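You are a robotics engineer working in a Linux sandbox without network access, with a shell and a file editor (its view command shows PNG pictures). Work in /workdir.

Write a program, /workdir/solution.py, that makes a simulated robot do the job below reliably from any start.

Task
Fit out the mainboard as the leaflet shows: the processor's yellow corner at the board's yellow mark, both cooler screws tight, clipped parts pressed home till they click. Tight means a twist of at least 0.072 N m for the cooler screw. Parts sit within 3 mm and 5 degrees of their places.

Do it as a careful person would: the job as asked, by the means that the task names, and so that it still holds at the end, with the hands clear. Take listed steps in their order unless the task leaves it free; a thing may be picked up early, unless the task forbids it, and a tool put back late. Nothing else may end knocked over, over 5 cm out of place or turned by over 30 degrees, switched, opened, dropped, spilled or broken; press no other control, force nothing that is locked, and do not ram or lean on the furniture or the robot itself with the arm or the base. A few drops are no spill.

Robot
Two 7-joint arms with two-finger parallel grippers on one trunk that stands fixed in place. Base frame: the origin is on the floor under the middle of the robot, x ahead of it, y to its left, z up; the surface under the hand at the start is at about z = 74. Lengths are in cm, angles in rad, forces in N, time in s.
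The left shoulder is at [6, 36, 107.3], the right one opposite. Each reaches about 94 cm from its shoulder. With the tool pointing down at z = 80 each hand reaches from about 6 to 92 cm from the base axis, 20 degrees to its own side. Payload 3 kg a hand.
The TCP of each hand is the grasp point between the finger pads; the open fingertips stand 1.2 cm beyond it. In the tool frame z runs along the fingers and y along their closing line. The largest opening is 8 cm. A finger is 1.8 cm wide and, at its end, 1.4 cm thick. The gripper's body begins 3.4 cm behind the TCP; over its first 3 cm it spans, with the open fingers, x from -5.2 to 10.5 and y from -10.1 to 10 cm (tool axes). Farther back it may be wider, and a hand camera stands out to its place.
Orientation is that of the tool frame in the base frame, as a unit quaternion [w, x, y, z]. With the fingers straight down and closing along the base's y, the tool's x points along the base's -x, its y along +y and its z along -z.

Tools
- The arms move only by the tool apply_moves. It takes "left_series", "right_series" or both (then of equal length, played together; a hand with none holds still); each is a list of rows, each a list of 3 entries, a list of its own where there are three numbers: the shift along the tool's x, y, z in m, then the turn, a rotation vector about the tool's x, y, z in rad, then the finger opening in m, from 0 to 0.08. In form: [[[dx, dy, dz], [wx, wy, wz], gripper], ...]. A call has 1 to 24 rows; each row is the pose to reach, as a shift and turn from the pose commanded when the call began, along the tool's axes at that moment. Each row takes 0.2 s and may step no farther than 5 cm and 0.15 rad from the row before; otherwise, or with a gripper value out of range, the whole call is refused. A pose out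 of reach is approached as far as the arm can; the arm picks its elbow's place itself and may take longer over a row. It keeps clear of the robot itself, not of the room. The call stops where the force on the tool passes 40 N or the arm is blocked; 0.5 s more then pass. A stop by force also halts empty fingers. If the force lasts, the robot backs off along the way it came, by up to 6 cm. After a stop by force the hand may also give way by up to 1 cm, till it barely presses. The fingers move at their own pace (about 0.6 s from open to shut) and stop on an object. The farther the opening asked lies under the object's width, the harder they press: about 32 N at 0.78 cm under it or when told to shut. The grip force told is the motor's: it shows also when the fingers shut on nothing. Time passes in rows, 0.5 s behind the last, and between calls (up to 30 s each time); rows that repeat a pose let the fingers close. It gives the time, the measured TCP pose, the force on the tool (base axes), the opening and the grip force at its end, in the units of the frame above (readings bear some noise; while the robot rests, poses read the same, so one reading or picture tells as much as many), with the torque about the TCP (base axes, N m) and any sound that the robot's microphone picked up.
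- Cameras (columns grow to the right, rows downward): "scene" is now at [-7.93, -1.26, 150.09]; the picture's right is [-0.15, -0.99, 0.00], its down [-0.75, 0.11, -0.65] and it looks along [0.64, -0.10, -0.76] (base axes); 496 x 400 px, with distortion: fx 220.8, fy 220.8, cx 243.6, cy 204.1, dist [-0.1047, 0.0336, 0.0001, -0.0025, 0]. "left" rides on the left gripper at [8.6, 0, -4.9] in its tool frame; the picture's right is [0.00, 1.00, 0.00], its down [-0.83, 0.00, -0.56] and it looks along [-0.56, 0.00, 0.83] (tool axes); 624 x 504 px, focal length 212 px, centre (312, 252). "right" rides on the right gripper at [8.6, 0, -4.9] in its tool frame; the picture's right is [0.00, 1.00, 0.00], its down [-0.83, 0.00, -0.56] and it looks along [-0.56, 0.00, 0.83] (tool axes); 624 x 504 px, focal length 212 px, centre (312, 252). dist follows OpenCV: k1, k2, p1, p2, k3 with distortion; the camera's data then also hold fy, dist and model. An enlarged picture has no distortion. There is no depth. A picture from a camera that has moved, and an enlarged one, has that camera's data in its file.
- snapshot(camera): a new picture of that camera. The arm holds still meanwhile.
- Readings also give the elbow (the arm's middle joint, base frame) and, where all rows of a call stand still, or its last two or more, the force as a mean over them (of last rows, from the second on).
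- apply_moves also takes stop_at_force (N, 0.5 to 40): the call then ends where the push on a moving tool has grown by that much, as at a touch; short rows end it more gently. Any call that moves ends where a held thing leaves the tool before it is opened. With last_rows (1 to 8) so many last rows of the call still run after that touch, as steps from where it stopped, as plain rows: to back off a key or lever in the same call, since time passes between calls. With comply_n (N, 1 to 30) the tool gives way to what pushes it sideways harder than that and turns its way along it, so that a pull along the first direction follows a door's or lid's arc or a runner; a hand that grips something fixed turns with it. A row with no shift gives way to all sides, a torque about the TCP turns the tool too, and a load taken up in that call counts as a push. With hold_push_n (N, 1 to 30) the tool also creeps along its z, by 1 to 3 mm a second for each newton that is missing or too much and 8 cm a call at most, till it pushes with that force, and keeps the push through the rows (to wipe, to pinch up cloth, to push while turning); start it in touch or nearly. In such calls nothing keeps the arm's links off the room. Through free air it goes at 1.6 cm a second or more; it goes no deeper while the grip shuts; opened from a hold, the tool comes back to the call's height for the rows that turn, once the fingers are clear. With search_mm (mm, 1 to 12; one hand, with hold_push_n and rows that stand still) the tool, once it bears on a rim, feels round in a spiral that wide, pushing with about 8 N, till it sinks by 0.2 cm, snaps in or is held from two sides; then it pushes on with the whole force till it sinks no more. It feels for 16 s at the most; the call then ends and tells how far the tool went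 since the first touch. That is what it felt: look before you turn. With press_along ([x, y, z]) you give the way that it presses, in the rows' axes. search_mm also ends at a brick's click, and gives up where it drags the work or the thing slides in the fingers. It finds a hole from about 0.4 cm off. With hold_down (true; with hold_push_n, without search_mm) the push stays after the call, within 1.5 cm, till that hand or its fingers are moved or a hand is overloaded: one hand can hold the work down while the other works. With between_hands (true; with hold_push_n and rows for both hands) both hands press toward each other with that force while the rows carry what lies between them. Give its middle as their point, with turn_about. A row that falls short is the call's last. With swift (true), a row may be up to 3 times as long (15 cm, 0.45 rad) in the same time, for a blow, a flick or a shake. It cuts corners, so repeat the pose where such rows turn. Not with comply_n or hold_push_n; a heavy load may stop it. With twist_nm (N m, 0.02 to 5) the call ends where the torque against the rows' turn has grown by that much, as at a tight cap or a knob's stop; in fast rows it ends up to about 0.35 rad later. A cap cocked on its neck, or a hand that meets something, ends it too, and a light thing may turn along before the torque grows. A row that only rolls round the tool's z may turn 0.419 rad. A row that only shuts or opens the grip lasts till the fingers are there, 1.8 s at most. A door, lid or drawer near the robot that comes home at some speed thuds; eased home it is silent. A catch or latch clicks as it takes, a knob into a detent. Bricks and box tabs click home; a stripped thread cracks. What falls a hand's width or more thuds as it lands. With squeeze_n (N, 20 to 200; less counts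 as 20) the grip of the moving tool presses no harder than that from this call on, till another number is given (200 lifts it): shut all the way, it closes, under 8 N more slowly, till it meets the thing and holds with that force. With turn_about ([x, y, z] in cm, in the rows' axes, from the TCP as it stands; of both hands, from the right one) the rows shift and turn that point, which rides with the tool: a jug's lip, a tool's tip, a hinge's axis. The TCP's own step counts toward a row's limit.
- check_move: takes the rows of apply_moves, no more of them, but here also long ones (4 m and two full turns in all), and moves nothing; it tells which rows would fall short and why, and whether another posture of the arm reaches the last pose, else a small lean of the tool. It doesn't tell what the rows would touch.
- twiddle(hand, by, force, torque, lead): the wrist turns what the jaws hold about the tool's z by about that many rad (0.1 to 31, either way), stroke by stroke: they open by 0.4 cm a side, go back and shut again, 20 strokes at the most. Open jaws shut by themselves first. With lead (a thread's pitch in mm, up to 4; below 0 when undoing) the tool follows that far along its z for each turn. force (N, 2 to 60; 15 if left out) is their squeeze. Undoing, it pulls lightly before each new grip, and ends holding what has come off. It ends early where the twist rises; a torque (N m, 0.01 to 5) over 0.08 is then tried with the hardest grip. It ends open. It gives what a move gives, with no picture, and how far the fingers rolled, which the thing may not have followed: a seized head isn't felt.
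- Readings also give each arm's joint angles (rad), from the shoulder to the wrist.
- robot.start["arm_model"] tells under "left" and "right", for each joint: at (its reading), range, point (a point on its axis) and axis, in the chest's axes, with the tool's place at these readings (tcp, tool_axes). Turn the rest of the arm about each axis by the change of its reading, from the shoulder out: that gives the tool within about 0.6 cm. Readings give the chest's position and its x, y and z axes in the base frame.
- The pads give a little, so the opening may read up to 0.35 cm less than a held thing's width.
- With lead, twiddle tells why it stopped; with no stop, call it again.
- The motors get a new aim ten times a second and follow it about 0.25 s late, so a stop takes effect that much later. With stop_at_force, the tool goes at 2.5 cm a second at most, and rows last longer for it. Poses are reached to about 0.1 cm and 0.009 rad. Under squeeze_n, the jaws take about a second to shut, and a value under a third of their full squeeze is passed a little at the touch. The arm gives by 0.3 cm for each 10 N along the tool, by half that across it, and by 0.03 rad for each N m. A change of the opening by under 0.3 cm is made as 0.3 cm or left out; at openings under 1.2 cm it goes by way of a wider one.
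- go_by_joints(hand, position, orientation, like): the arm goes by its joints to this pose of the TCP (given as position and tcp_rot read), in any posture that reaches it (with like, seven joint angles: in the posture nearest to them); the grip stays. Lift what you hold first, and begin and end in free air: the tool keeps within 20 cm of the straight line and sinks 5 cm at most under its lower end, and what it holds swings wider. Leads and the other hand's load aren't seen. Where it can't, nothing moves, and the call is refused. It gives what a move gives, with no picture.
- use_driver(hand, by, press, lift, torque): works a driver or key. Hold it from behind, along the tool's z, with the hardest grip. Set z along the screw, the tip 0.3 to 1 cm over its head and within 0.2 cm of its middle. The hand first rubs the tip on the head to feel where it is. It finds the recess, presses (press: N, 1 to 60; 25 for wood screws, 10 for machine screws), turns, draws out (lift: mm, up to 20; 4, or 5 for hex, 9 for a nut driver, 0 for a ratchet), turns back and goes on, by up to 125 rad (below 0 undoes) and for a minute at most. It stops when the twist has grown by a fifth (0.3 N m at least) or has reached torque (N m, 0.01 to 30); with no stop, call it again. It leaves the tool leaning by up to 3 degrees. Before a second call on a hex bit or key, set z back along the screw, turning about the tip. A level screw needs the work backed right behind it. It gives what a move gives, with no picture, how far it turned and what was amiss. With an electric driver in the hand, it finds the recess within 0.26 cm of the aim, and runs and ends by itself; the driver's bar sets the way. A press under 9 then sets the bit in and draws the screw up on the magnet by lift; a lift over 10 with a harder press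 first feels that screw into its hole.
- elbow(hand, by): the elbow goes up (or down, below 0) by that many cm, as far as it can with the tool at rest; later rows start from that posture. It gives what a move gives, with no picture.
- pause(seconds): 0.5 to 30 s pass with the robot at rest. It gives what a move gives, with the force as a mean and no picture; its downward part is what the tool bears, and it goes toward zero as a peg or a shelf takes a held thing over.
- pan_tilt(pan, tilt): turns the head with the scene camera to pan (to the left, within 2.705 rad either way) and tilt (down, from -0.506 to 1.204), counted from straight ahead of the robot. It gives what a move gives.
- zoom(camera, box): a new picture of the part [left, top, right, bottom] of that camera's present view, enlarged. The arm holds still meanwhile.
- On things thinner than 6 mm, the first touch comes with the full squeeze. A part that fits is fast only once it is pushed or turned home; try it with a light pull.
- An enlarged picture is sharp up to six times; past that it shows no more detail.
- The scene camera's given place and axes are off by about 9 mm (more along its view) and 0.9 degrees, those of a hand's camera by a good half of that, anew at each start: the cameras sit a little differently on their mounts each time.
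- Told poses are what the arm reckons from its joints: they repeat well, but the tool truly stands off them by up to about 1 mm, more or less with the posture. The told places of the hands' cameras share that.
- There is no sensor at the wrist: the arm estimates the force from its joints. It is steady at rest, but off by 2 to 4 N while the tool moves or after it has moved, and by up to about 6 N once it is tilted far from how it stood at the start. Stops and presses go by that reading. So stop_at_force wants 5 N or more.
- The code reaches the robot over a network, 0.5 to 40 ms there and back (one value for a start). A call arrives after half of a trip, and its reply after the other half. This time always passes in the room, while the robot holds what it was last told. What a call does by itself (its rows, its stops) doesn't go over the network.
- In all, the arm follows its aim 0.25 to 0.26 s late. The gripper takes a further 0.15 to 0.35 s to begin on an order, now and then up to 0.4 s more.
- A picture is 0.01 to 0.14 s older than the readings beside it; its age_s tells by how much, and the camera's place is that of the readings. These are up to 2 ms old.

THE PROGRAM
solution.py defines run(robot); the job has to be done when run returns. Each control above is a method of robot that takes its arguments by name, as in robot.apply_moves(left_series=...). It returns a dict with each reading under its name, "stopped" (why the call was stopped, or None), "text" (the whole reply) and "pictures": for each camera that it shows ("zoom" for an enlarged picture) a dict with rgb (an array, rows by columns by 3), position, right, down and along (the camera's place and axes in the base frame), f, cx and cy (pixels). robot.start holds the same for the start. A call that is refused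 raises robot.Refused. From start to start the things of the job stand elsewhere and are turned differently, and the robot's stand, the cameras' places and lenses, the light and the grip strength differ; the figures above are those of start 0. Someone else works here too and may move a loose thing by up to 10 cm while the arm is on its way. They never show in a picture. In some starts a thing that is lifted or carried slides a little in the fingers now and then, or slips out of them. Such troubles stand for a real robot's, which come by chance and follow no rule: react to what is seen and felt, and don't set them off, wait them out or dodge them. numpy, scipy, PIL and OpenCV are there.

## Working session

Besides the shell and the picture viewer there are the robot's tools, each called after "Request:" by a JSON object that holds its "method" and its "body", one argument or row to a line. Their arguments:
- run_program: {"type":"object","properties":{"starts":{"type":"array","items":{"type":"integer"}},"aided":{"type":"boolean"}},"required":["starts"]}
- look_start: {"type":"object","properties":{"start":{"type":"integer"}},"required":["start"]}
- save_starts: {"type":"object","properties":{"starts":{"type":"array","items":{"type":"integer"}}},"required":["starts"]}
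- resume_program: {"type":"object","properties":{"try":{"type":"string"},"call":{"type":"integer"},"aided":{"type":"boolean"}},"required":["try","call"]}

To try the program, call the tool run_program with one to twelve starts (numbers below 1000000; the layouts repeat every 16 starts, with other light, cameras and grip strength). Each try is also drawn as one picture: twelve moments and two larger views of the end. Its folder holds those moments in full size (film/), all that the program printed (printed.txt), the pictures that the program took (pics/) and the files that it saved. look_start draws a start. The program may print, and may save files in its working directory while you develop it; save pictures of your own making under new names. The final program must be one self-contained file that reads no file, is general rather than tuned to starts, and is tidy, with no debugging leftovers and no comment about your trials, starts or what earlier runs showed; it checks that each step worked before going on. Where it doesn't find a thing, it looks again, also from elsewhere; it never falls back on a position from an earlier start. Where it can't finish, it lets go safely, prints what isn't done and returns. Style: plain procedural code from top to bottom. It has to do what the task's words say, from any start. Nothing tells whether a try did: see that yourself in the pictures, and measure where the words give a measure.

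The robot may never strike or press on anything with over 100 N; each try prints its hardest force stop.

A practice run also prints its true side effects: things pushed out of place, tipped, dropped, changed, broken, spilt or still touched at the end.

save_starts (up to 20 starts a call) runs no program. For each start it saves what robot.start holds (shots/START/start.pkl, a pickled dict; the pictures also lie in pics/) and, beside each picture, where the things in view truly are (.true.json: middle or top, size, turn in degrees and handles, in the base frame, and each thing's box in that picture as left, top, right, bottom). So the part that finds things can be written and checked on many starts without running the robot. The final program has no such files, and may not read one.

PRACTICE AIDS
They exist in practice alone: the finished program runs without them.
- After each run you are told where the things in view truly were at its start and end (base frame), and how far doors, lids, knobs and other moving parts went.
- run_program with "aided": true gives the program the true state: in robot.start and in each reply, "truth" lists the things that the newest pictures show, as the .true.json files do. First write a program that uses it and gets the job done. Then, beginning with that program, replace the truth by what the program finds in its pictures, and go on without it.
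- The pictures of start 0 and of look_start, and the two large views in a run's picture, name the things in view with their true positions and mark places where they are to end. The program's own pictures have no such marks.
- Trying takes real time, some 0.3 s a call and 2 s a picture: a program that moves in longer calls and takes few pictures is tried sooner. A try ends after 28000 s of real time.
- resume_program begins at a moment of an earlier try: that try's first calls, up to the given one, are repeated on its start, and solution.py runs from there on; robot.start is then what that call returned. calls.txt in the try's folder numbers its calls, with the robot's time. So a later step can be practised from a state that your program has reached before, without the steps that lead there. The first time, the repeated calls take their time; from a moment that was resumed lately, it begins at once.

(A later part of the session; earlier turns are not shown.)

```bash
cd /workdir && ls && wc -l src/*.py dev/*.py && cat dev/build.py && cat src/a_base.py src/b_models.py
```

```text
dev
pics
runs
shots
solution.py
src
start0
    81 src/a_base.py
   218 src/b_models.py
    69 src/c1_arm.py
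    62 src/c2_clear.py
   192 src/c_move.py
   340 src/d_see.py
    54 src/e_look.py
   175 src/f_find.py
   146 src/g_hold.py
    52 dev/ana.py
    55 dev/ba.py
    42 dev/ba2.py
    55 dev/ba3.py
     9 dev/build.py
    25 dev/col.py
    21 dev/e1.py
    11 dev/e2.py
    33 dev/e3.py
     8 dev/e4.py
    24 dev/e5.py
    18 dev/e6.py
    32 dev/hooks.py
    74 dev/lib0.py
    15 dev/mb2.py
    15 dev/mboard.py
    19 dev/mcards.py
    19 dev/md.py
    76 dev/meas.py
    10 dev/mh.py
    16 dev/mont.py
    22 dev/mparts.py
    37 dev/off.py
    20 dev/sv.py
    16 dev/t1.py
     9 dev/t2.py
    10 dev/t3.py
    19 dev/t4.py
    16 dev/t5.py
    18 dev/t6.py
    12 dev/truthtab.py
    14 dev/v.py
  2159 total
import sys,glob
def source():
    s=''.join(open(f).read() for f in sorted(glob.glob('/workdir/src/*.py')))
    return s.replace('@DOTS@',open('/workdir/dev/dots.txt').read())
if __name__=='__main__':
    s=source()
    for a in sys.argv[1:]: s+=open(f'/workdir/dev/{a}.py').read()
    open('/workdir/solution.py','w').write(s)
    compile(s,'solution.py','exec')
"""Fits out the mainboard: processor, frame, heat sinks, cooler, screws, fan, memory and cards.

Lengths are in cm and poses are 4 x 4 matrices in the base frame. Every thing has a model made of
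coloured boxes, which is matched to the hand cameras' pictures and is used to keep the hands clear.
"""
from types import SimpleNamespace

import cv2
import numpy as np
from scipy.optimize import least_squares
from scipy.spatial import cKDTree
from scipy.spatial.transform import Rotation

HANDS = ("left", "right")
TABLE = 74.0
S = SimpleNamespace()  # all that is known about the robot and the things


class Trouble(Exception):
    """A step did not work."""


# ---------------------------------------------------------------- poses

def shift(x=0.0, y=0.0, z=0.0):
    pose = np.eye(4)
    pose[:3, 3] = x, y, z
    return pose


def spin(vector):
    pose = np.eye(4)
    pose[:3, :3] = cv2.Rodrigues(np.array(vector, float))[0]
    return pose


def turn(axis, degrees):
    return spin(np.eye(3)["xyz".index(axis)] * np.radians(degrees))


def flat(x, y, z, yaw):
    return shift(x, y, z) @ turn("z", yaw)


def nudge(six):
    """The pose of a shift and a rotation vector."""
    return shift(*six[:3]) @ spin(six[3:6])


def inverse(pose):
    return np.linalg.inv(pose)


def apply(pose, points):
    return np.asarray(points, float) @ pose[:3, :3].T + pose[:3, 3]


def rotation_vector(pose):
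    return Rotation.from_matrix(pose[..., :3, :3]).as_rotvec()


def apart(a, b):
    """The distance and the angle in degrees between two poses."""
    step = inverse(a) @ b
    return np.linalg.norm(step[:3, 3]), np.degrees(np.linalg.norm(rotation_vector(step)))


def heading(pose):
    return np.degrees(np.arctan2(pose[1, 0], pose[0, 0]))


def unit(vectors):
    return vectors / (np.linalg.norm(vectors, axis=-1, keepdims=True) + 1e-12)


def raised(pose, height):
    return shift(z=height) @ pose


DOWN = turn("y", 180)  # fingers down, camera on the robot's side


# ---------------------------------------------------------------- the things

def box(colour, x, y, z, corner=0.0):
    """An upright box with rounded corners; a single number stands for the range -x to x."""
    low, high = np.transpose([r if isinstance(r, tuple) else (-r, r) for r in (x, y, z)])
    return [(colour, (low + high) / 2, (high - low) / 2, corner)]


def rod(colour, radius, bottom, top):
    return box(colour, radius, radius, (bottom, top), radius)


def spot(colour, radius, z):
    """A hole or a round patch in a top face."""
    return rod(colour, radius, z, z + 0.002)


def at(boxes, xs, ys):
    return [(colour, middle + [x, y, 0], half, corner) for x in np.atleast_1d(xs) for y in np.atleast_1d(ys)
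            for colour, middle, half, corner in boxes]


def finned(colour, half_x, half_y, count, fins, top, holes):
    """A heat sink: a plate with two holes and a row of fins that run along y."""
    return (box(colour, half_x, half_y, (0, 0.3), 0.2) + at(spot(None, 0.18, 0.3), *holes)
            + at(box(colour, 0.06, fins[1], (0.3, top)), np.linspace(-1, 1, count) * (fins[0] - 0.06), 0))


def slot(x, y, half_x, half_y):
    return at(box("white", half_x, half_y, (0, 0.7)), x, y)


SHAPES = {
    "board": (
        box("dark", 12.6, 11.1, (-1.6, -1.1)) + box("dark", 11.5, 10, (-0.16, 0))
        + at(box("dark", 2.27, 2.27, (0, 0.3)) + box("gold", 1.7, 1.7, (0.3, 0.302)), -1.4, 4)
        + slot((6.6, 9), 2.8, 0.36, 6.925) + slot(-3.2, -4.4, 4.525, 0.36) + slot(-6.35, -8.8, 1.375, 0.36)
        + at(box(None, 0.7, 0.85, (0, 1.4)), -10.9, (7.6, 2.8, -1.8))
        + at(box(None, 0.7, 0.85, (0, 2.5)), -10.9, (5.2, 0.4))
        + at(box("dark", 0.48, 2.6, (0, 1.25)), 10.8, 2.4) + at(box("dark", 1.3, 0.3, (0, 0.65)), 2, -9.3)
        + at(rod(None, 0.3, 0, 0.7), -6.9, (7.5, 6.6, 2.1, 1.2)) + at(rod(None, 0.3, 0, 0.7), (3.2, 4.1), 8.8)
        + at(rod(None, 0.3, 0, 0.7), (-2, -1.1, -0.2), -9.3) + at(rod(None, 0.92, 0, 0.35), 2.8, -7.6)
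        + at(rod(None, 0.5, 0, 0.96), (-6.1, 3.3), 4)
        + at(rod(None, 0.15, 0, 1.9), 2.3, 5.2) + at(rod(None, 0.15, 0, 1.9), -5.1, 2.8)
        + at(rod(None, 0.15, 0, 0.85), -8.6, (1.7, 7.1)) + at(rod(None, 0.15, 0, 0.85), (-4.2, 1.4), 8.8)
        + at(rod(None, 0.15, 0, 0.85), (-7, -0.2), -1.4) + at(rod(None, 0.15, 0, 0.85), (6.3, 9.7), -6.8)),
    "processor": box("green", 1.875, 1.875, (0, 0.12)) + box(None, 1.575, 1.575, (0.12, 0.44)),
    "frame": (at(box("red", 2.89, 0.262, (0, 0.7)), 0, (-2.628, 2.628))
              + at(box("red", 0.262, 2.89, (0, 0.7)), (-2.628, 2.628), 0)),
    "low sink": finned("green", 3.3, 0.8, 14, (2.4, 0.8), 1.5, ((-2.8, 2.8), 0)),
    "tall sink": finned("blue", 1.1, 3.2, 6, (1.1, 2.3), 2.2, (0, (-2.7, 2.7))),
    "drive sink": finned("gold", 3.9, 1.1, 17, (3, 1.1), 1.0, ((-3.4, 3.4), 0)),
    "chipset sink": finned("purple", 2.2, 1.8, 7, (1.3, 1.8), 1.2, ((-1.7, 1.7), 0)),
    "cooler": (
        box(None, 1.7, 1.7, (0, 0.28)) + box("grey", 5.4, 1.7, (0.28, 0.58), 0.2)
        + box("grey", 2.9, 2.9, (0.58, 0.93))
        + at(box("busy", 0.06, 2.9, (0.93, 3)), np.linspace(-2.84, 2.84, 19), 0)
        + at(rod(None, 0.15, 3, 3.6), (-2.5, 2.5), (-2.5, 2.5)) + at(spot(None, 0.27, 0.58), (-4.7, 4.7), 0)
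        + at(spot(None, 0.18, 0.58), 3.7, 1.2) + at(spot(None, 0.18, 0.58), -3.7, -1.2)),
    "fan": (box("white", 3, 3, (0, 1.5), 0.3) + spot("brown", 2.82, 1.5) + spot(None, 1.05, 1.502)
            + at(spot(None, 0.18, 1.5), (-2.5, 2.5), (-2.5, 2.5))),
    "screw": rod("busy", 0.16, 0, 0.1) + rod("busy", 0.225, 0.1, 1) + rod("busy", 0.45, 1, 1.33)
             + rod("busy", 0.36, 1.33, 1.4),
    "memory": (box("gold", 0.07, 6.665, (0, 0.55)) + box("teal", 0.31, 6.55, (0.55, 3.3))
               + box("white", 0.29, (-5.9, 4.5), (3.3, 3.45)) + box("orange", 0.35, (4.5, 6.5), (2, 3.5))),
    "network card": (
        box("gold", 1.11, 0.08, (0, 0.56)) + box("green", (-2.54, 4.5), 0.08, (0.56, 5))
        + box(None, (-2.66, -2.54), (-1.3, 0.1), (0.46, 6)) + box("dark", (0.5, 3.07), (-0.68, -0.08), (1.6, 4.2))
        + box(None, (-2.45, -0.64), (-0.68, -0.08), (2.35, 3.97))),
    "video card": (
        box("gold", 4.26, 0.08, (0, 0.54)) + box("dark", (-5.71, 9.29), 0.08, (0.54, 6.33))
        + box("red", (-5.45, 9), (-1.93, -0.08), (0.82, 6.1))
        + box(None, (-5.83, -5.71), (-2.05, 0.08), (0.2, 6.75))),
    "rest": box("orange", 2.8, 2.8, (0, 0.4)) + box(None, 1.3, 1.3, (0.4, 1.5)),
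    "block": box("orange", 4, 1.8, (0, 1.4), 0.2) + at(spot(None, 0.245, 1.4), (-1.8, 1.8), 0),
    "holder": (
        box("white", 8.77, 11.75, (0, 0.58))
        + at(box("white", 0.6, 0.23, (0.58, 2.8)), (-4, 4), (6.35, 9))
        + at(box("white", 0.5, 0.9, (0.58, 1.4)), (-4, 4), 7.5)
        + at(box("white", 0.6, 0.23, (0.58, 2.8)), (-2.4, 2), (-0.35, 1.05))
        + at(box("white", 0.65, 0.23, (0.58, 2.2)), (-5.4, 3.4), (-11.02, -9.78, -6.62, -5.38))),
    "leaflet": box("paper", (0, 0.3), 21, (0, 30)),
    "stand": box("wood", 9.5, 3.5, (0, 6.9), 0.4) + at(rod("blue", 1.35, 9.5, 19.4), -4.15, 0),
    "driver": (rod(None, 0.3, 0, 8.6) + rod("dark", 1.35, 9.3, 11.1) + box(None, 0.45, (-3, 2), (9.75, 10.65))
               + box("orange", 2.1, 2.1, (11.1, 21.8), 0.6) + at(box("dark", 0.02, 1.3, (12.3, 18.7)), (-2.1, 2.1), 0)),
}

# The gold dots that are printed on the board, in tenths of a mm.
DOTS = np.array([pair.split(",") + [0] for pair in """
@DOTS@
    """.split()], float) / 100


def within(points, boxes):
    """Which points lie in one of the boxes."""
    _, middles, halves, corners = map(np.array, zip(*boxes))
    beyond = np.abs(points[:, None] - middles) - halves
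    sideways = np.linalg.norm(np.maximum(beyond[..., :2] + corners[:, None], 0), axis=-1)
    return ((sideways <= corners) & (beyond[..., 2] < 0)).any(1)


def spaced(half, step):
    count = max(1, round(2 * half / step))
    return ((np.arange(count) + 0.5) / count * 2 - 1) * half


def samples_of(middle, half, corner, step):
    """Points on a box's edges, as (point, normal, other normal, rounded), and on its faces, with normals."""
    rim, edges, faces, up = [], [], [], np.eye(3)[2]
    for quarter in range(4):
        sign = np.array([(1, 1), (-1, 1), (-1, -1), (1, -1)][quarter] + (0,))
        out, onward = turn("z", 90 * quarter)[:3, :2].T
        straight = half @ np.abs(onward) - corner
        rim += [(out * half + onward * s, out) for s in spaced(straight, step) if straight > 1e-6]
        pivot = sign * (half - corner)
        if corner:
            normals = [out * np.cos(a) + onward * np.sin(a) for a in np.linspace(0, np.pi / 2, 7)]
            rim += [(pivot + corner * unit(a + b), unit(a + b)) for a, b in zip(normals, normals[1:])]
            uprights = [(pivot + corner * unit(a + b), a, b, True) for a, b in zip(normals, normals[1:])]
        else:
            uprights = [(pivot, out, onward, False)]
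        edges += [(p + z * up, a, b, rounded) for p, a, b, rounded in uprights
                  for z in spaced(half[2], step) if half[2] > 0.07]
    for side in (up, -up) if half[2] > 0.01 else (up,):
        edges += [(p + side * half, side, normal, False) for p, normal in rim]
        faces += [(np.array([x, y, side[2] * half[2]]), side) for x in spaced(half[0], step)
                  for y in spaced(half[1], step)
                  if np.hypot(*np.maximum(np.abs([x, y]) - half[:2] + corner, 0)) <= corner]
    faces += [(p + z * up, normal) for p, normal in rim for z in spaced(half[2], step) if half[2] > 0.01]
    return [(middle + p, *rest) for p, *rest in edges], [(middle + p, normal) for p, normal in faces]


def build_model(boxes):
    """The outer edges, coloured faces and solid boxes of a shape."""
    solids = [b for b in boxes if b[2][2] > 0.01]
    low = np.min([middle - half for _, middle, half, _ in solids], 0)
    high = np.max([middle + half for _, middle, half, _ in solids], 0)
    radius = np.linalg.norm(high - low) / 2
    edges, faces = [], []
    for colour, middle, half, corner in boxes:
        on_edges, on_faces = samples_of(middle, half, corner, max(0.06, radius / 30))
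        edges += on_edges
        faces += [(p, normal, COLOURS.index(colour)) for p, normal in on_faces if colour]
    point, one, other, rounded = map(np.array, zip(*edges))
    buried = within(point + 0.01 * unit(one + other), solids)
    for a, b in ((one, other), (other, one)):
        buried |= within(point + 0.01 * (a - b), solids) & ~rounded
    model = SimpleNamespace(middle=(low + high) / 2, half=(high - low) / 2, radius=radius)
    model.edge, model.one, model.other, model.rounded = (a[~buried] for a in (point, one, other, rounded))
    model.tangent = unit(np.cross(model.one, model.other))
    point, normal, colour = map(np.array, zip(*faces))
    bare = ~within(point + 0.001 * normal, boxes)
    model.face, model.normal, model.colour = point[bare], normal[bare], colour[bare]
    model.boxes = (np.array([shift(*b[1]) for b in solids]), np.array([b[2] for b in solids]))
    model.cores = (model.boxes[0], np.array([b[2] - 0.3 * b[3] * np.array([1, 1, 0]) for b in solids]))
    add_sketch(model)
    return model


def add_sketch(model):
    """Adds a few of the model's points, and from which of the SIGHTS each one can be seen."""
    random = np.random.default_rng(0)
    edges = random.permutation(len(model.edge))[:1500]
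    faces = random.permutation(len(model.face))[:1000]
    eyes = model.middle + SIGHTS * (15 + 2 * model.radius)
    edges_seen = np.array([visible_edges(model, eye, model.cores, edges) for eye in eyes])
    faces_seen = np.array([visible_faces(model, eye, model.cores, faces) for eye in eyes])
    model.sketch = [(edges[np.argsort(~e, kind="stable")[:min(e.sum(), 160)]],
                     faces[np.argsort(~f, kind="stable")[:min(f.sum(), 100)]])
                    for e, f in zip(edges_seen, faces_seen)]


def covered(points, eye, boxes):
    """Which points are hidden from the eye by one of the boxes, given as poses and half sizes."""
    poses, halves = boxes
    hidden = np.zeros(len(points), bool)
    for pose, half in zip(poses, halves):
        start = (points - pose[:3, 3]) @ pose[:3, :3]
        way = (eye - pose[:3, 3]) @ pose[:3, :3] - start + 1e-9
        a, b = (-half - start) / way, (half - start) / way
        enter, leave = np.minimum(a, b).max(1), np.maximum(a, b).min(1)
        hidden |= (enter < leave) & (leave > 0) & (enter < 1)
    return hidden


def visible_edges(model, eye, boxes, chosen=slice(None)):
    point, one, other = model.edge[chosen], model.one[chosen], model.other[chosen]
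    a, b = ((eye - point) * one).sum(1) > 0, ((eye - point) * other).sum(1) > 0
    seen = np.where(model.rounded[chosen], a != b, a | b)
    seen[seen] = ~covered((point + 0.015 * (one + other))[seen], eye, boxes)
    return seen


def visible_faces(model, eye, boxes, chosen=slice(None)):
    point, normal = model.face[chosen], model.normal[chosen]
    facing = (unit(eye - point) * normal).sum(1)
    seen = facing > np.random.default_rng(0).random(len(point))  # slanted faces count less
    seen[seen] = ~covered((point + 0.01 * normal)[seen], eye, boxes)
    return seen


def sphere_points(count):
    z = spaced(1, 2 / count)
    angle = np.arange(count) * np.pi * (3 - np.sqrt(5))
    return np.column_stack([np.sqrt(1 - z * z) * np.cos(angle), np.sqrt(1 - z * z) * np.sin(angle), z])


SIGHTS = sphere_points(120)
HUES = dict(red=2, orange=20, brown=25, wood=35, gold=43, green=128, teal=173, blue=-137, purple=-94)
COLOURS = list(HUES) + ["dark", "white", "paper", "grey", "busy"]


def model_of(name):
    kind = name.rstrip(" 12")
    if kind not in S.models:
        S.models[kind] = build_model(SHAPES[kind])
    return S.models[kind]
```

```bash
cd /workdir && cat src/c1_arm.py src/c2_clear.py src/c_move.py
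```

```text
# ---------------------------------------------------------------- the arms

def forward(hand, angles):
    """For rows of joint angles: the tool's poses, and a point on each joint's axis, and the axes."""
    arm = S.arms[hand]
    poses, points, axes = np.tile(S.chest, (len(angles), 1, 1)), [], []
    for point, axis, angle in zip(np.array(arm["point"]), unit(np.array(arm["axis"])), (angles - arm["at"]).T):
        points.append(poses[:, :3, :3] @ point + poses[:, :3, 3])
        axes.append(poses[:, :3, :3] @ axis)
        joint = np.tile(np.eye(4), (len(angles), 1, 1))
        joint[:, :3, :3] = Rotation.from_rotvec(angle[:, None] * axis).as_matrix()
        joint[:, :3, 3] = point - joint[:, :3, :3] @ point
        poses = poses @ joint
    end = shift(*arm["tcp"])
    end[:3, :3] = Rotation.from_matrix(np.transpose(arm["tool_axes"])).as_matrix()
    return poses @ end, np.stack(points, 1), np.stack(axes, 1)


def jacobian(poses, points, axes):
    return np.concatenate([np.cross(axes, poses[:, None, :3, 3] - points) / 50, axes], 2).transpose(0, 2, 1)


def side_of(hand):
    return 1 if hand == "left" else -1


def other_hand(hand):
    return HANDS[hand == "left"]


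def shoulder(hand):
    return apply(S.chest, S.arms[hand]["point"][0])


def outward(hand, point):
    """The direction from the shoulder to the point, in degrees."""
    x, y = (np.asarray(point)[..., :2] - shoulder(hand)[:2]).T
    return np.degrees(np.arctan2(y, x))


def yaw_of(poses):
    """The tool's turn about its own z, apart from its lean; 0 with the camera on the robot's side."""
    turned = poses[..., :3, :3] @ DOWN[:3, :3]
    return np.degrees(np.arctan2(turned[..., 1, 0] - turned[..., 0, 1], turned[..., 0, 0] + turned[..., 1, 1]))


def postures(hand, goals):
    """Joint angles with the elbow up for each goal, and how far they are from their limits (below 0: too far)."""
    goals = np.asarray(goals)
    low, high = np.transpose(S.arms[hand]["range"])
    low[3] = 0.45  # the arm is fully stretched here
    bearing = np.radians(outward(hand, goals[:, :3, 3] - 20 * goals[:, :3, 2]))
    angles = np.tile([0, 0.5, 0, 1.8, 0, 0.9, 0.0], (len(goals), 1))
    angles[:, 0] = -side_of(hand) * bearing
    angles[:, 6] = side_of(hand) * (np.radians(yaw_of(goals)) - bearing)
    for _ in range(30):
        poses, points, axes = forward(hand, angles)
        miss = np.hstack([(goals - poses)[:, :3, 3] / 50, rotation_vector(goals @ inverse(poses))])
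        slopes = np.delete(jacobian(poses, points, axes), 2, 2)
        step = np.linalg.solve(slopes.transpose(0, 2, 1) @ slopes + 2e-4 * np.eye(6),
                               slopes.transpose(0, 2, 1) @ miss[..., None])[..., 0]
        angles += np.insert(step * (0.4 / np.maximum(np.abs(step).max(1), 0.4))[:, None], 2, 0, 1)
        angles[:, :6] = angles[:, :6].clip(low[:6], high[:6])
    centre = (low[6] + high[6]) / 2
    angles[:, 6] = (angles[:, 6] - centre + np.pi) % (2 * np.pi) + centre - np.pi
    room = np.minimum(angles - low, high - angles).min(1)
    room = np.minimum(room, np.maximum(angles[:, 5] - 0.02, 0.05))  # the wrist is awkward when it is straight
    return angles, np.minimum(room, 1) - 30 * np.maximum(np.linalg.norm(miss, axis=1) - 0.001, 0) - 0.01

# ---------------------------------------------------------------- keeping clear

def hand_boxes(opening):
    """The fingers, the gripper and its camera in the tool's frame, as poses and half sizes."""
    parts = []
    for side in (-1, 1):
        for half, thick, z in ((0.9, 1.45, (-0.6, 1.2)), (1.05, 2.0, (-1.4, -0.6)), (1.05, 2.7, (-3.4, -1.4))):
            parts += at(box(None, half, thick / 2, z), 0, side * (opening + thick) / 2)
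    parts += (box(None, 3.15, 10.15, (-10.5, -3.4)) + box(None, (-5.3, -3), 1.8, (-10, -4.2))
              + box(None, (6.5, 10.6), 1.6, (-9, -3.4)) + box(None, (3, 6.5), 1.8, (-10.5, -6))
              + box(None, 5, 5, (-21, -10.5)))
    return np.array([shift(*part[1]) for part in parts]), np.array([part[2] for part in parts])


def boxes_of(name):
    return placed(model_of(name).boxes, S.things[name])


def obstacles(*left_out):
    held = [load[0] for load in S.held.values() if load]
    return joined(placed(hand_boxes(8), shift(z=-100)),
                  *[boxes_of(name) for name in S.things if name not in left_out and name not in held])


def gaps(poses, own, others, floor=TABLE):
    """For each pose, the least gap of the boxes that it carries to the others and the table, up to 3 cm."""
    moved = np.asarray(poses)[:, None] @ own[0]
    reach = (np.abs(moved[..., :3, :3]) @ own[1][..., None])[..., 0]
    least = np.minimum((moved[..., 2, 3] - reach[..., 2]).min(1) - floor, 3)
    other_reach = (np.abs(others[0][:, :3, :3]) @ others[1][..., None])[..., 0]
    near = np.ones(moved.shape[:2] + (len(other_reach),), bool)
    for k in range(3):
        near &= np.abs(moved[..., k, 3, None] - others[0][:, k, 3]) < reach[..., k, None] + other_reach[:, k] + 3
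    pairs = np.argwhere(near)
    for first in range(0, len(pairs), 20000):
        pose, mine, other = pairs[first:first + 20000].T
        a, b = moved[pose, mine, :3, :3].transpose(0, 2, 1), others[0][other, :3, :3].transpose(0, 2, 1)
        axes = unit(np.concatenate([a, b, np.cross(a[:, :, None], b[:, None]).reshape(-1, 9, 3)], 1))
        apart_ = np.abs(axes @ (moved[pose, mine, :3, 3] - others[0][other, :3, 3])[..., None])
        apart_ -= np.abs(axes @ a.transpose(0, 2, 1)) @ own[1][mine, :, None]
        apart_ -= np.abs(axes @ b.transpose(0, 2, 1)) @ others[1][other, :, None]
        apart_[np.linalg.norm(axes, axis=2) < 0.5] = -np.inf
        np.minimum.at(least, pose, apart_.max((1, 2)))
    return least


def arm_gaps(hand, angles):
    """The least gap of the wrist and the forearm to the things."""
    points = forward(hand, angles)[1]
    cube = (np.eye(4)[None], np.full((1, 3), 6.5))
    places = [shift(*(p[5] + share * (p[3] - p[5]))) for p in points for share in (0, 0.3, 0.6)]
    return gaps(places, cube, obstacles()).reshape(-1, 3).min(1)


def carried(hand):
    """The boxes of the hand and of what it holds, in the tool's frame."""
    boxes = hand_boxes(S.opening[hand] if not S.held[hand] else width(hand))
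    if S.held[hand]:
        name, grip = S.held[hand]
        boxes = joined(boxes, placed((shift(*model_of(name).middle)[None], model_of(name).half[None]), grip))
    return boxes

# ---------------------------------------------------------------- moving

def call(name, **arguments):
    reply = getattr(S.robot, name)(**arguments)
    S.calls += 1  #dbg
    if "left_position" in reply:
        S.reading, S.resting = reply, name == "pause"
    return reply


def rest():
    """Lets the arms come to rest."""
    if not S.resting:
        call("pause", seconds=0.5)


def tool(hand):
    w, x, y, z = S.reading[hand + "_tcp_rot"]
    pose = shift(*S.reading[hand + "_position"])
    pose[:3, :3] = Rotation.from_quat([x, y, z, w]).as_matrix()
    return pose


def joints(hand):
    return np.array(S.reading[hand + "_joint angles"], float)


def width(hand):
    return S.reading[hand + "_grip_width"]


def rows(hand, poses):
    """The rows for these poses. Tiny turns are left out, as every turn ends with an error of its own."""
    steps = inverse(S.aim[hand]) @ np.array(poses)
    turns = rotation_vector(steps)
    turns *= np.linalg.norm(turns, axis=1).max() > 0.004
    S.aim[hand] = S.aim[hand] @ nudge(np.append(steps[-1, :3, 3], turns[-1]))
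    return [[(step[:3, 3] / 100).tolist(), vector.tolist(), S.opening[hand] / 100]
            for step, vector in zip(steps, turns)]


def review_aim(hand, trust):
    """Draws the reckoning of the commanded pose toward the measured one."""
    distance, angle = apart(S.aim[hand], tool(hand))
    step = inverse(S.aim[hand]) @ tool(hand)
    shares = np.repeat([1 if distance > 0.15 else 1 - trust, 1 if angle > 0.9 else 0.25], 3)
    S.aim[hand] = S.aim[hand] @ nudge(shares * np.append(step[:3, 3], rotation_vector(step)))


def line(start, goal, step=4.0, angle=7.5):
    """The poses on the straight way from start to goal, without the first."""
    distance, degrees = apart(start, goal)
    count = max(1, int(np.ceil(max(distance / step, degrees / angle))))
    vector = rotation_vector(inverse(start) @ goal)
    way = goal[:3, 3] - start[:3, 3]
    return [shift(*way * k / count) @ start @ spin(vector * k / count) for k in range(1, count + 1)]


def follow(hand, poses, **options):
    """Moves through the poses and gives the last reply; ends early at a stop."""
    for first in range(0, len(poses), 24):
        reply = call("apply_moves", **{hand + "_series": rows(hand, poses[first:first + 24])}, **options)
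        short = apart(tool(hand), S.aim[hand])[0] > 1.5
        review_aim(hand, 0 if reply["stopped"] or "hold_push_n" in options else 0.65)
        if reply["stopped"] or short:
            break
    return reply


def move(hand, goal, step=4.0, **options):
    return follow(hand, line(S.aim[hand], goal, step), **options)


def stay(hand, count=1, **options):
    return follow(hand, [S.aim[hand]] * count, **options)


def sweep(start, goal, extra, step=4.0, angle=7.0):
    """The poses on a straight way on which yaw and lean change evenly, with extra degrees of yaw."""
    yaws = np.array([yaw_of(start), yaw_of(goal)])
    leans = [rotation_vector(pose @ inverse(turn("z", yaw) @ DOWN)) for pose, yaw in zip((start, goal), yaws)]
    change = (yaws[1] - yaws[0] + 180) % 360 - 180 + extra
    way = goal[:3, 3] - start[:3, 3]
    turning = abs(change) + np.degrees(np.linalg.norm(leans[1] - leans[0]))
    count = max(1, int(np.ceil(max(np.linalg.norm(way) / step, turning / angle))))
    return [shift(*(start[:3, 3] + k * way)) @ spin(leans[0] + k * (leans[1] - leans[0]))
            @ turn("z", yaws[0] + k * change) @ DOWN for k in np.arange(1, count + 1) / count]


def lifted(hand, pose, height):
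    """The pose at this height, drawn in toward the shoulder if it is far out."""
    way = pose[:3, 3] - 20 * pose[:3, 2] - shoulder(hand)
    back = min(max(np.hypot(*way[:2]) - 70, 0), 0.7 * (height - pose[2, 3]))
    return shift(*-back * unit(way[:2]), height - pose[2, 3]) @ pose


def route(hand, start, goal, others):
    """The lowest way to the goal that the arm can go and that keeps clear; None if there is none."""
    own = carried(hand)
    ends = gaps([start, goal], own, others)
    base = max(start[2, 3], goal[2, 3])
    ready = shift(55, 22 * side_of(hand)) @ DOWN
    for detour in (False, True):
        for height in [base + rise for rise in (0, 3, 7, 12, 19, 28) if base + rise < 116]:
            first, last = lifted(hand, start, height), lifted(hand, goal, height)
            via = [raised(ready, max(height, 92))] if detour else []
            for extra in (0, 360, -360):
                way = line(start, first) if height > start[2, 3] else []
                for a, b in zip([first] + via, via + [last]):
                    way += sweep(a, b, extra if b is last else 0)
                way += line(last, goal) if height > goal[2, 3] else []
                if len(way) > 110:
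                    continue
                fine = np.array([p for a, b in zip([start] + way, way) for p in line(a, b, 1.5, 4)])
                leeway = [end + 0.3 * np.linalg.norm(fine[:, :3, 3] - pose[:3, 3], axis=1) - 0.15
                          for end, pose in zip(ends, (start, goal))]
                if (gaps(fine, own, others) < np.minimum(np.min(leeway, 0), 1.5)).any():
                    continue
                angles, room = postures(hand, [start] + way)
                angles[0, 6] = joints(hand)[6] if abs(angles[0, 6] - joints(hand)[6]) > 3 else angles[0, 6]
                if (room[2:] > -0.02).all() and np.abs(np.diff(angles[:, 6])).max() < 2.5 \
                        and (arm_gaps(hand, angles) > 0).all():
                    return way
    return None


def all_but(hand):
    """The boxes of all that this hand could run into."""
    other = other_hand(hand)
    return joined(obstacles(), placed(carried(other), tool(other)))


def unwind(hand):
    """Brings the arm back to its elbow-up posture, with the tool where it is."""
    (best,), (room,) = postures(hand, [tool(hand)])
    now, aim = joints(hand), S.aim[hand]
    best[6] += 2 * np.pi * np.round((now[6] - best[6]) / (2 * np.pi))
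    if np.abs(best - now).max() < 0.45 or room < -0.1:
        return
    way = forward(hand, np.linspace(now, best, 15))[0]
    if min(best[1], now[1]) > 0.3:
        call("elbow", hand=hand, by=30)
    elif gaps(way, carried(hand), all_but(hand)).min() > 1.5:
        x, y, z, w = Rotation.from_matrix(aim[:3, :3]).as_quat()
        try:
            call("go_by_joints", hand=hand, position=aim[:3, 3].tolist(), orientation=[w, x, y, z], like=best.tolist())
        except S.robot.Refused as refusal:
            print("refused", refusal)  #dbg
    print("unwind", hand, now.round(2), best.round(2), joints(hand).round(2), six(inverse(aim) @ tool(hand)))  #dbg
    review_aim(hand, 0)


def travel(hand, goal, alone=True):
    """Takes the hand to the goal round all that is in the way; alone, the other hand is parked first."""
    if alone:
        park(other_hand(hand))
    for _ in range(3):
        way = route(hand, S.aim[hand], goal, all_but(hand))
        if way is None:
            raise Trouble(f"the {hand} hand has no clear way")
        for piece in np.array_split(way, -(-len(way) // 14)):
            unwind(hand)
            if follow(hand, piece)["stopped"] or apart(tool(hand), piece[-1])[0] > 1.5:
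                break
        distance, angle = apart(tool(hand), goal)
        if distance < 0.5 and angle < 1.5:
            return
        print("TRAVEL short", distance, angle, S.reading["stopped"], joints(hand))  #dbg
    raise Trouble(f"the {hand} hand does not get there")


def settle(hand, goal, within_=0.04):
    """Moves to a goal nearby and corrects what is left."""
    for _ in range(4):
        distance, angle = apart(tool(hand), goal)
        if distance < within_ and angle < 0.35:
            break
        if move(hand, goal, 2.0)["stopped"]:
            break
        rest()


def set_fingers(hand, opening, **options):
    S.opening[hand] = float(np.clip(opening, 0, 8))
    return stay(hand, **options)


def park(hand):
    goal = shift(48, 52 * side_of(hand), 106) @ DOWN
    if apart(tool(hand), goal)[0] > 3:
        travel(hand, goal, alone=False)
```

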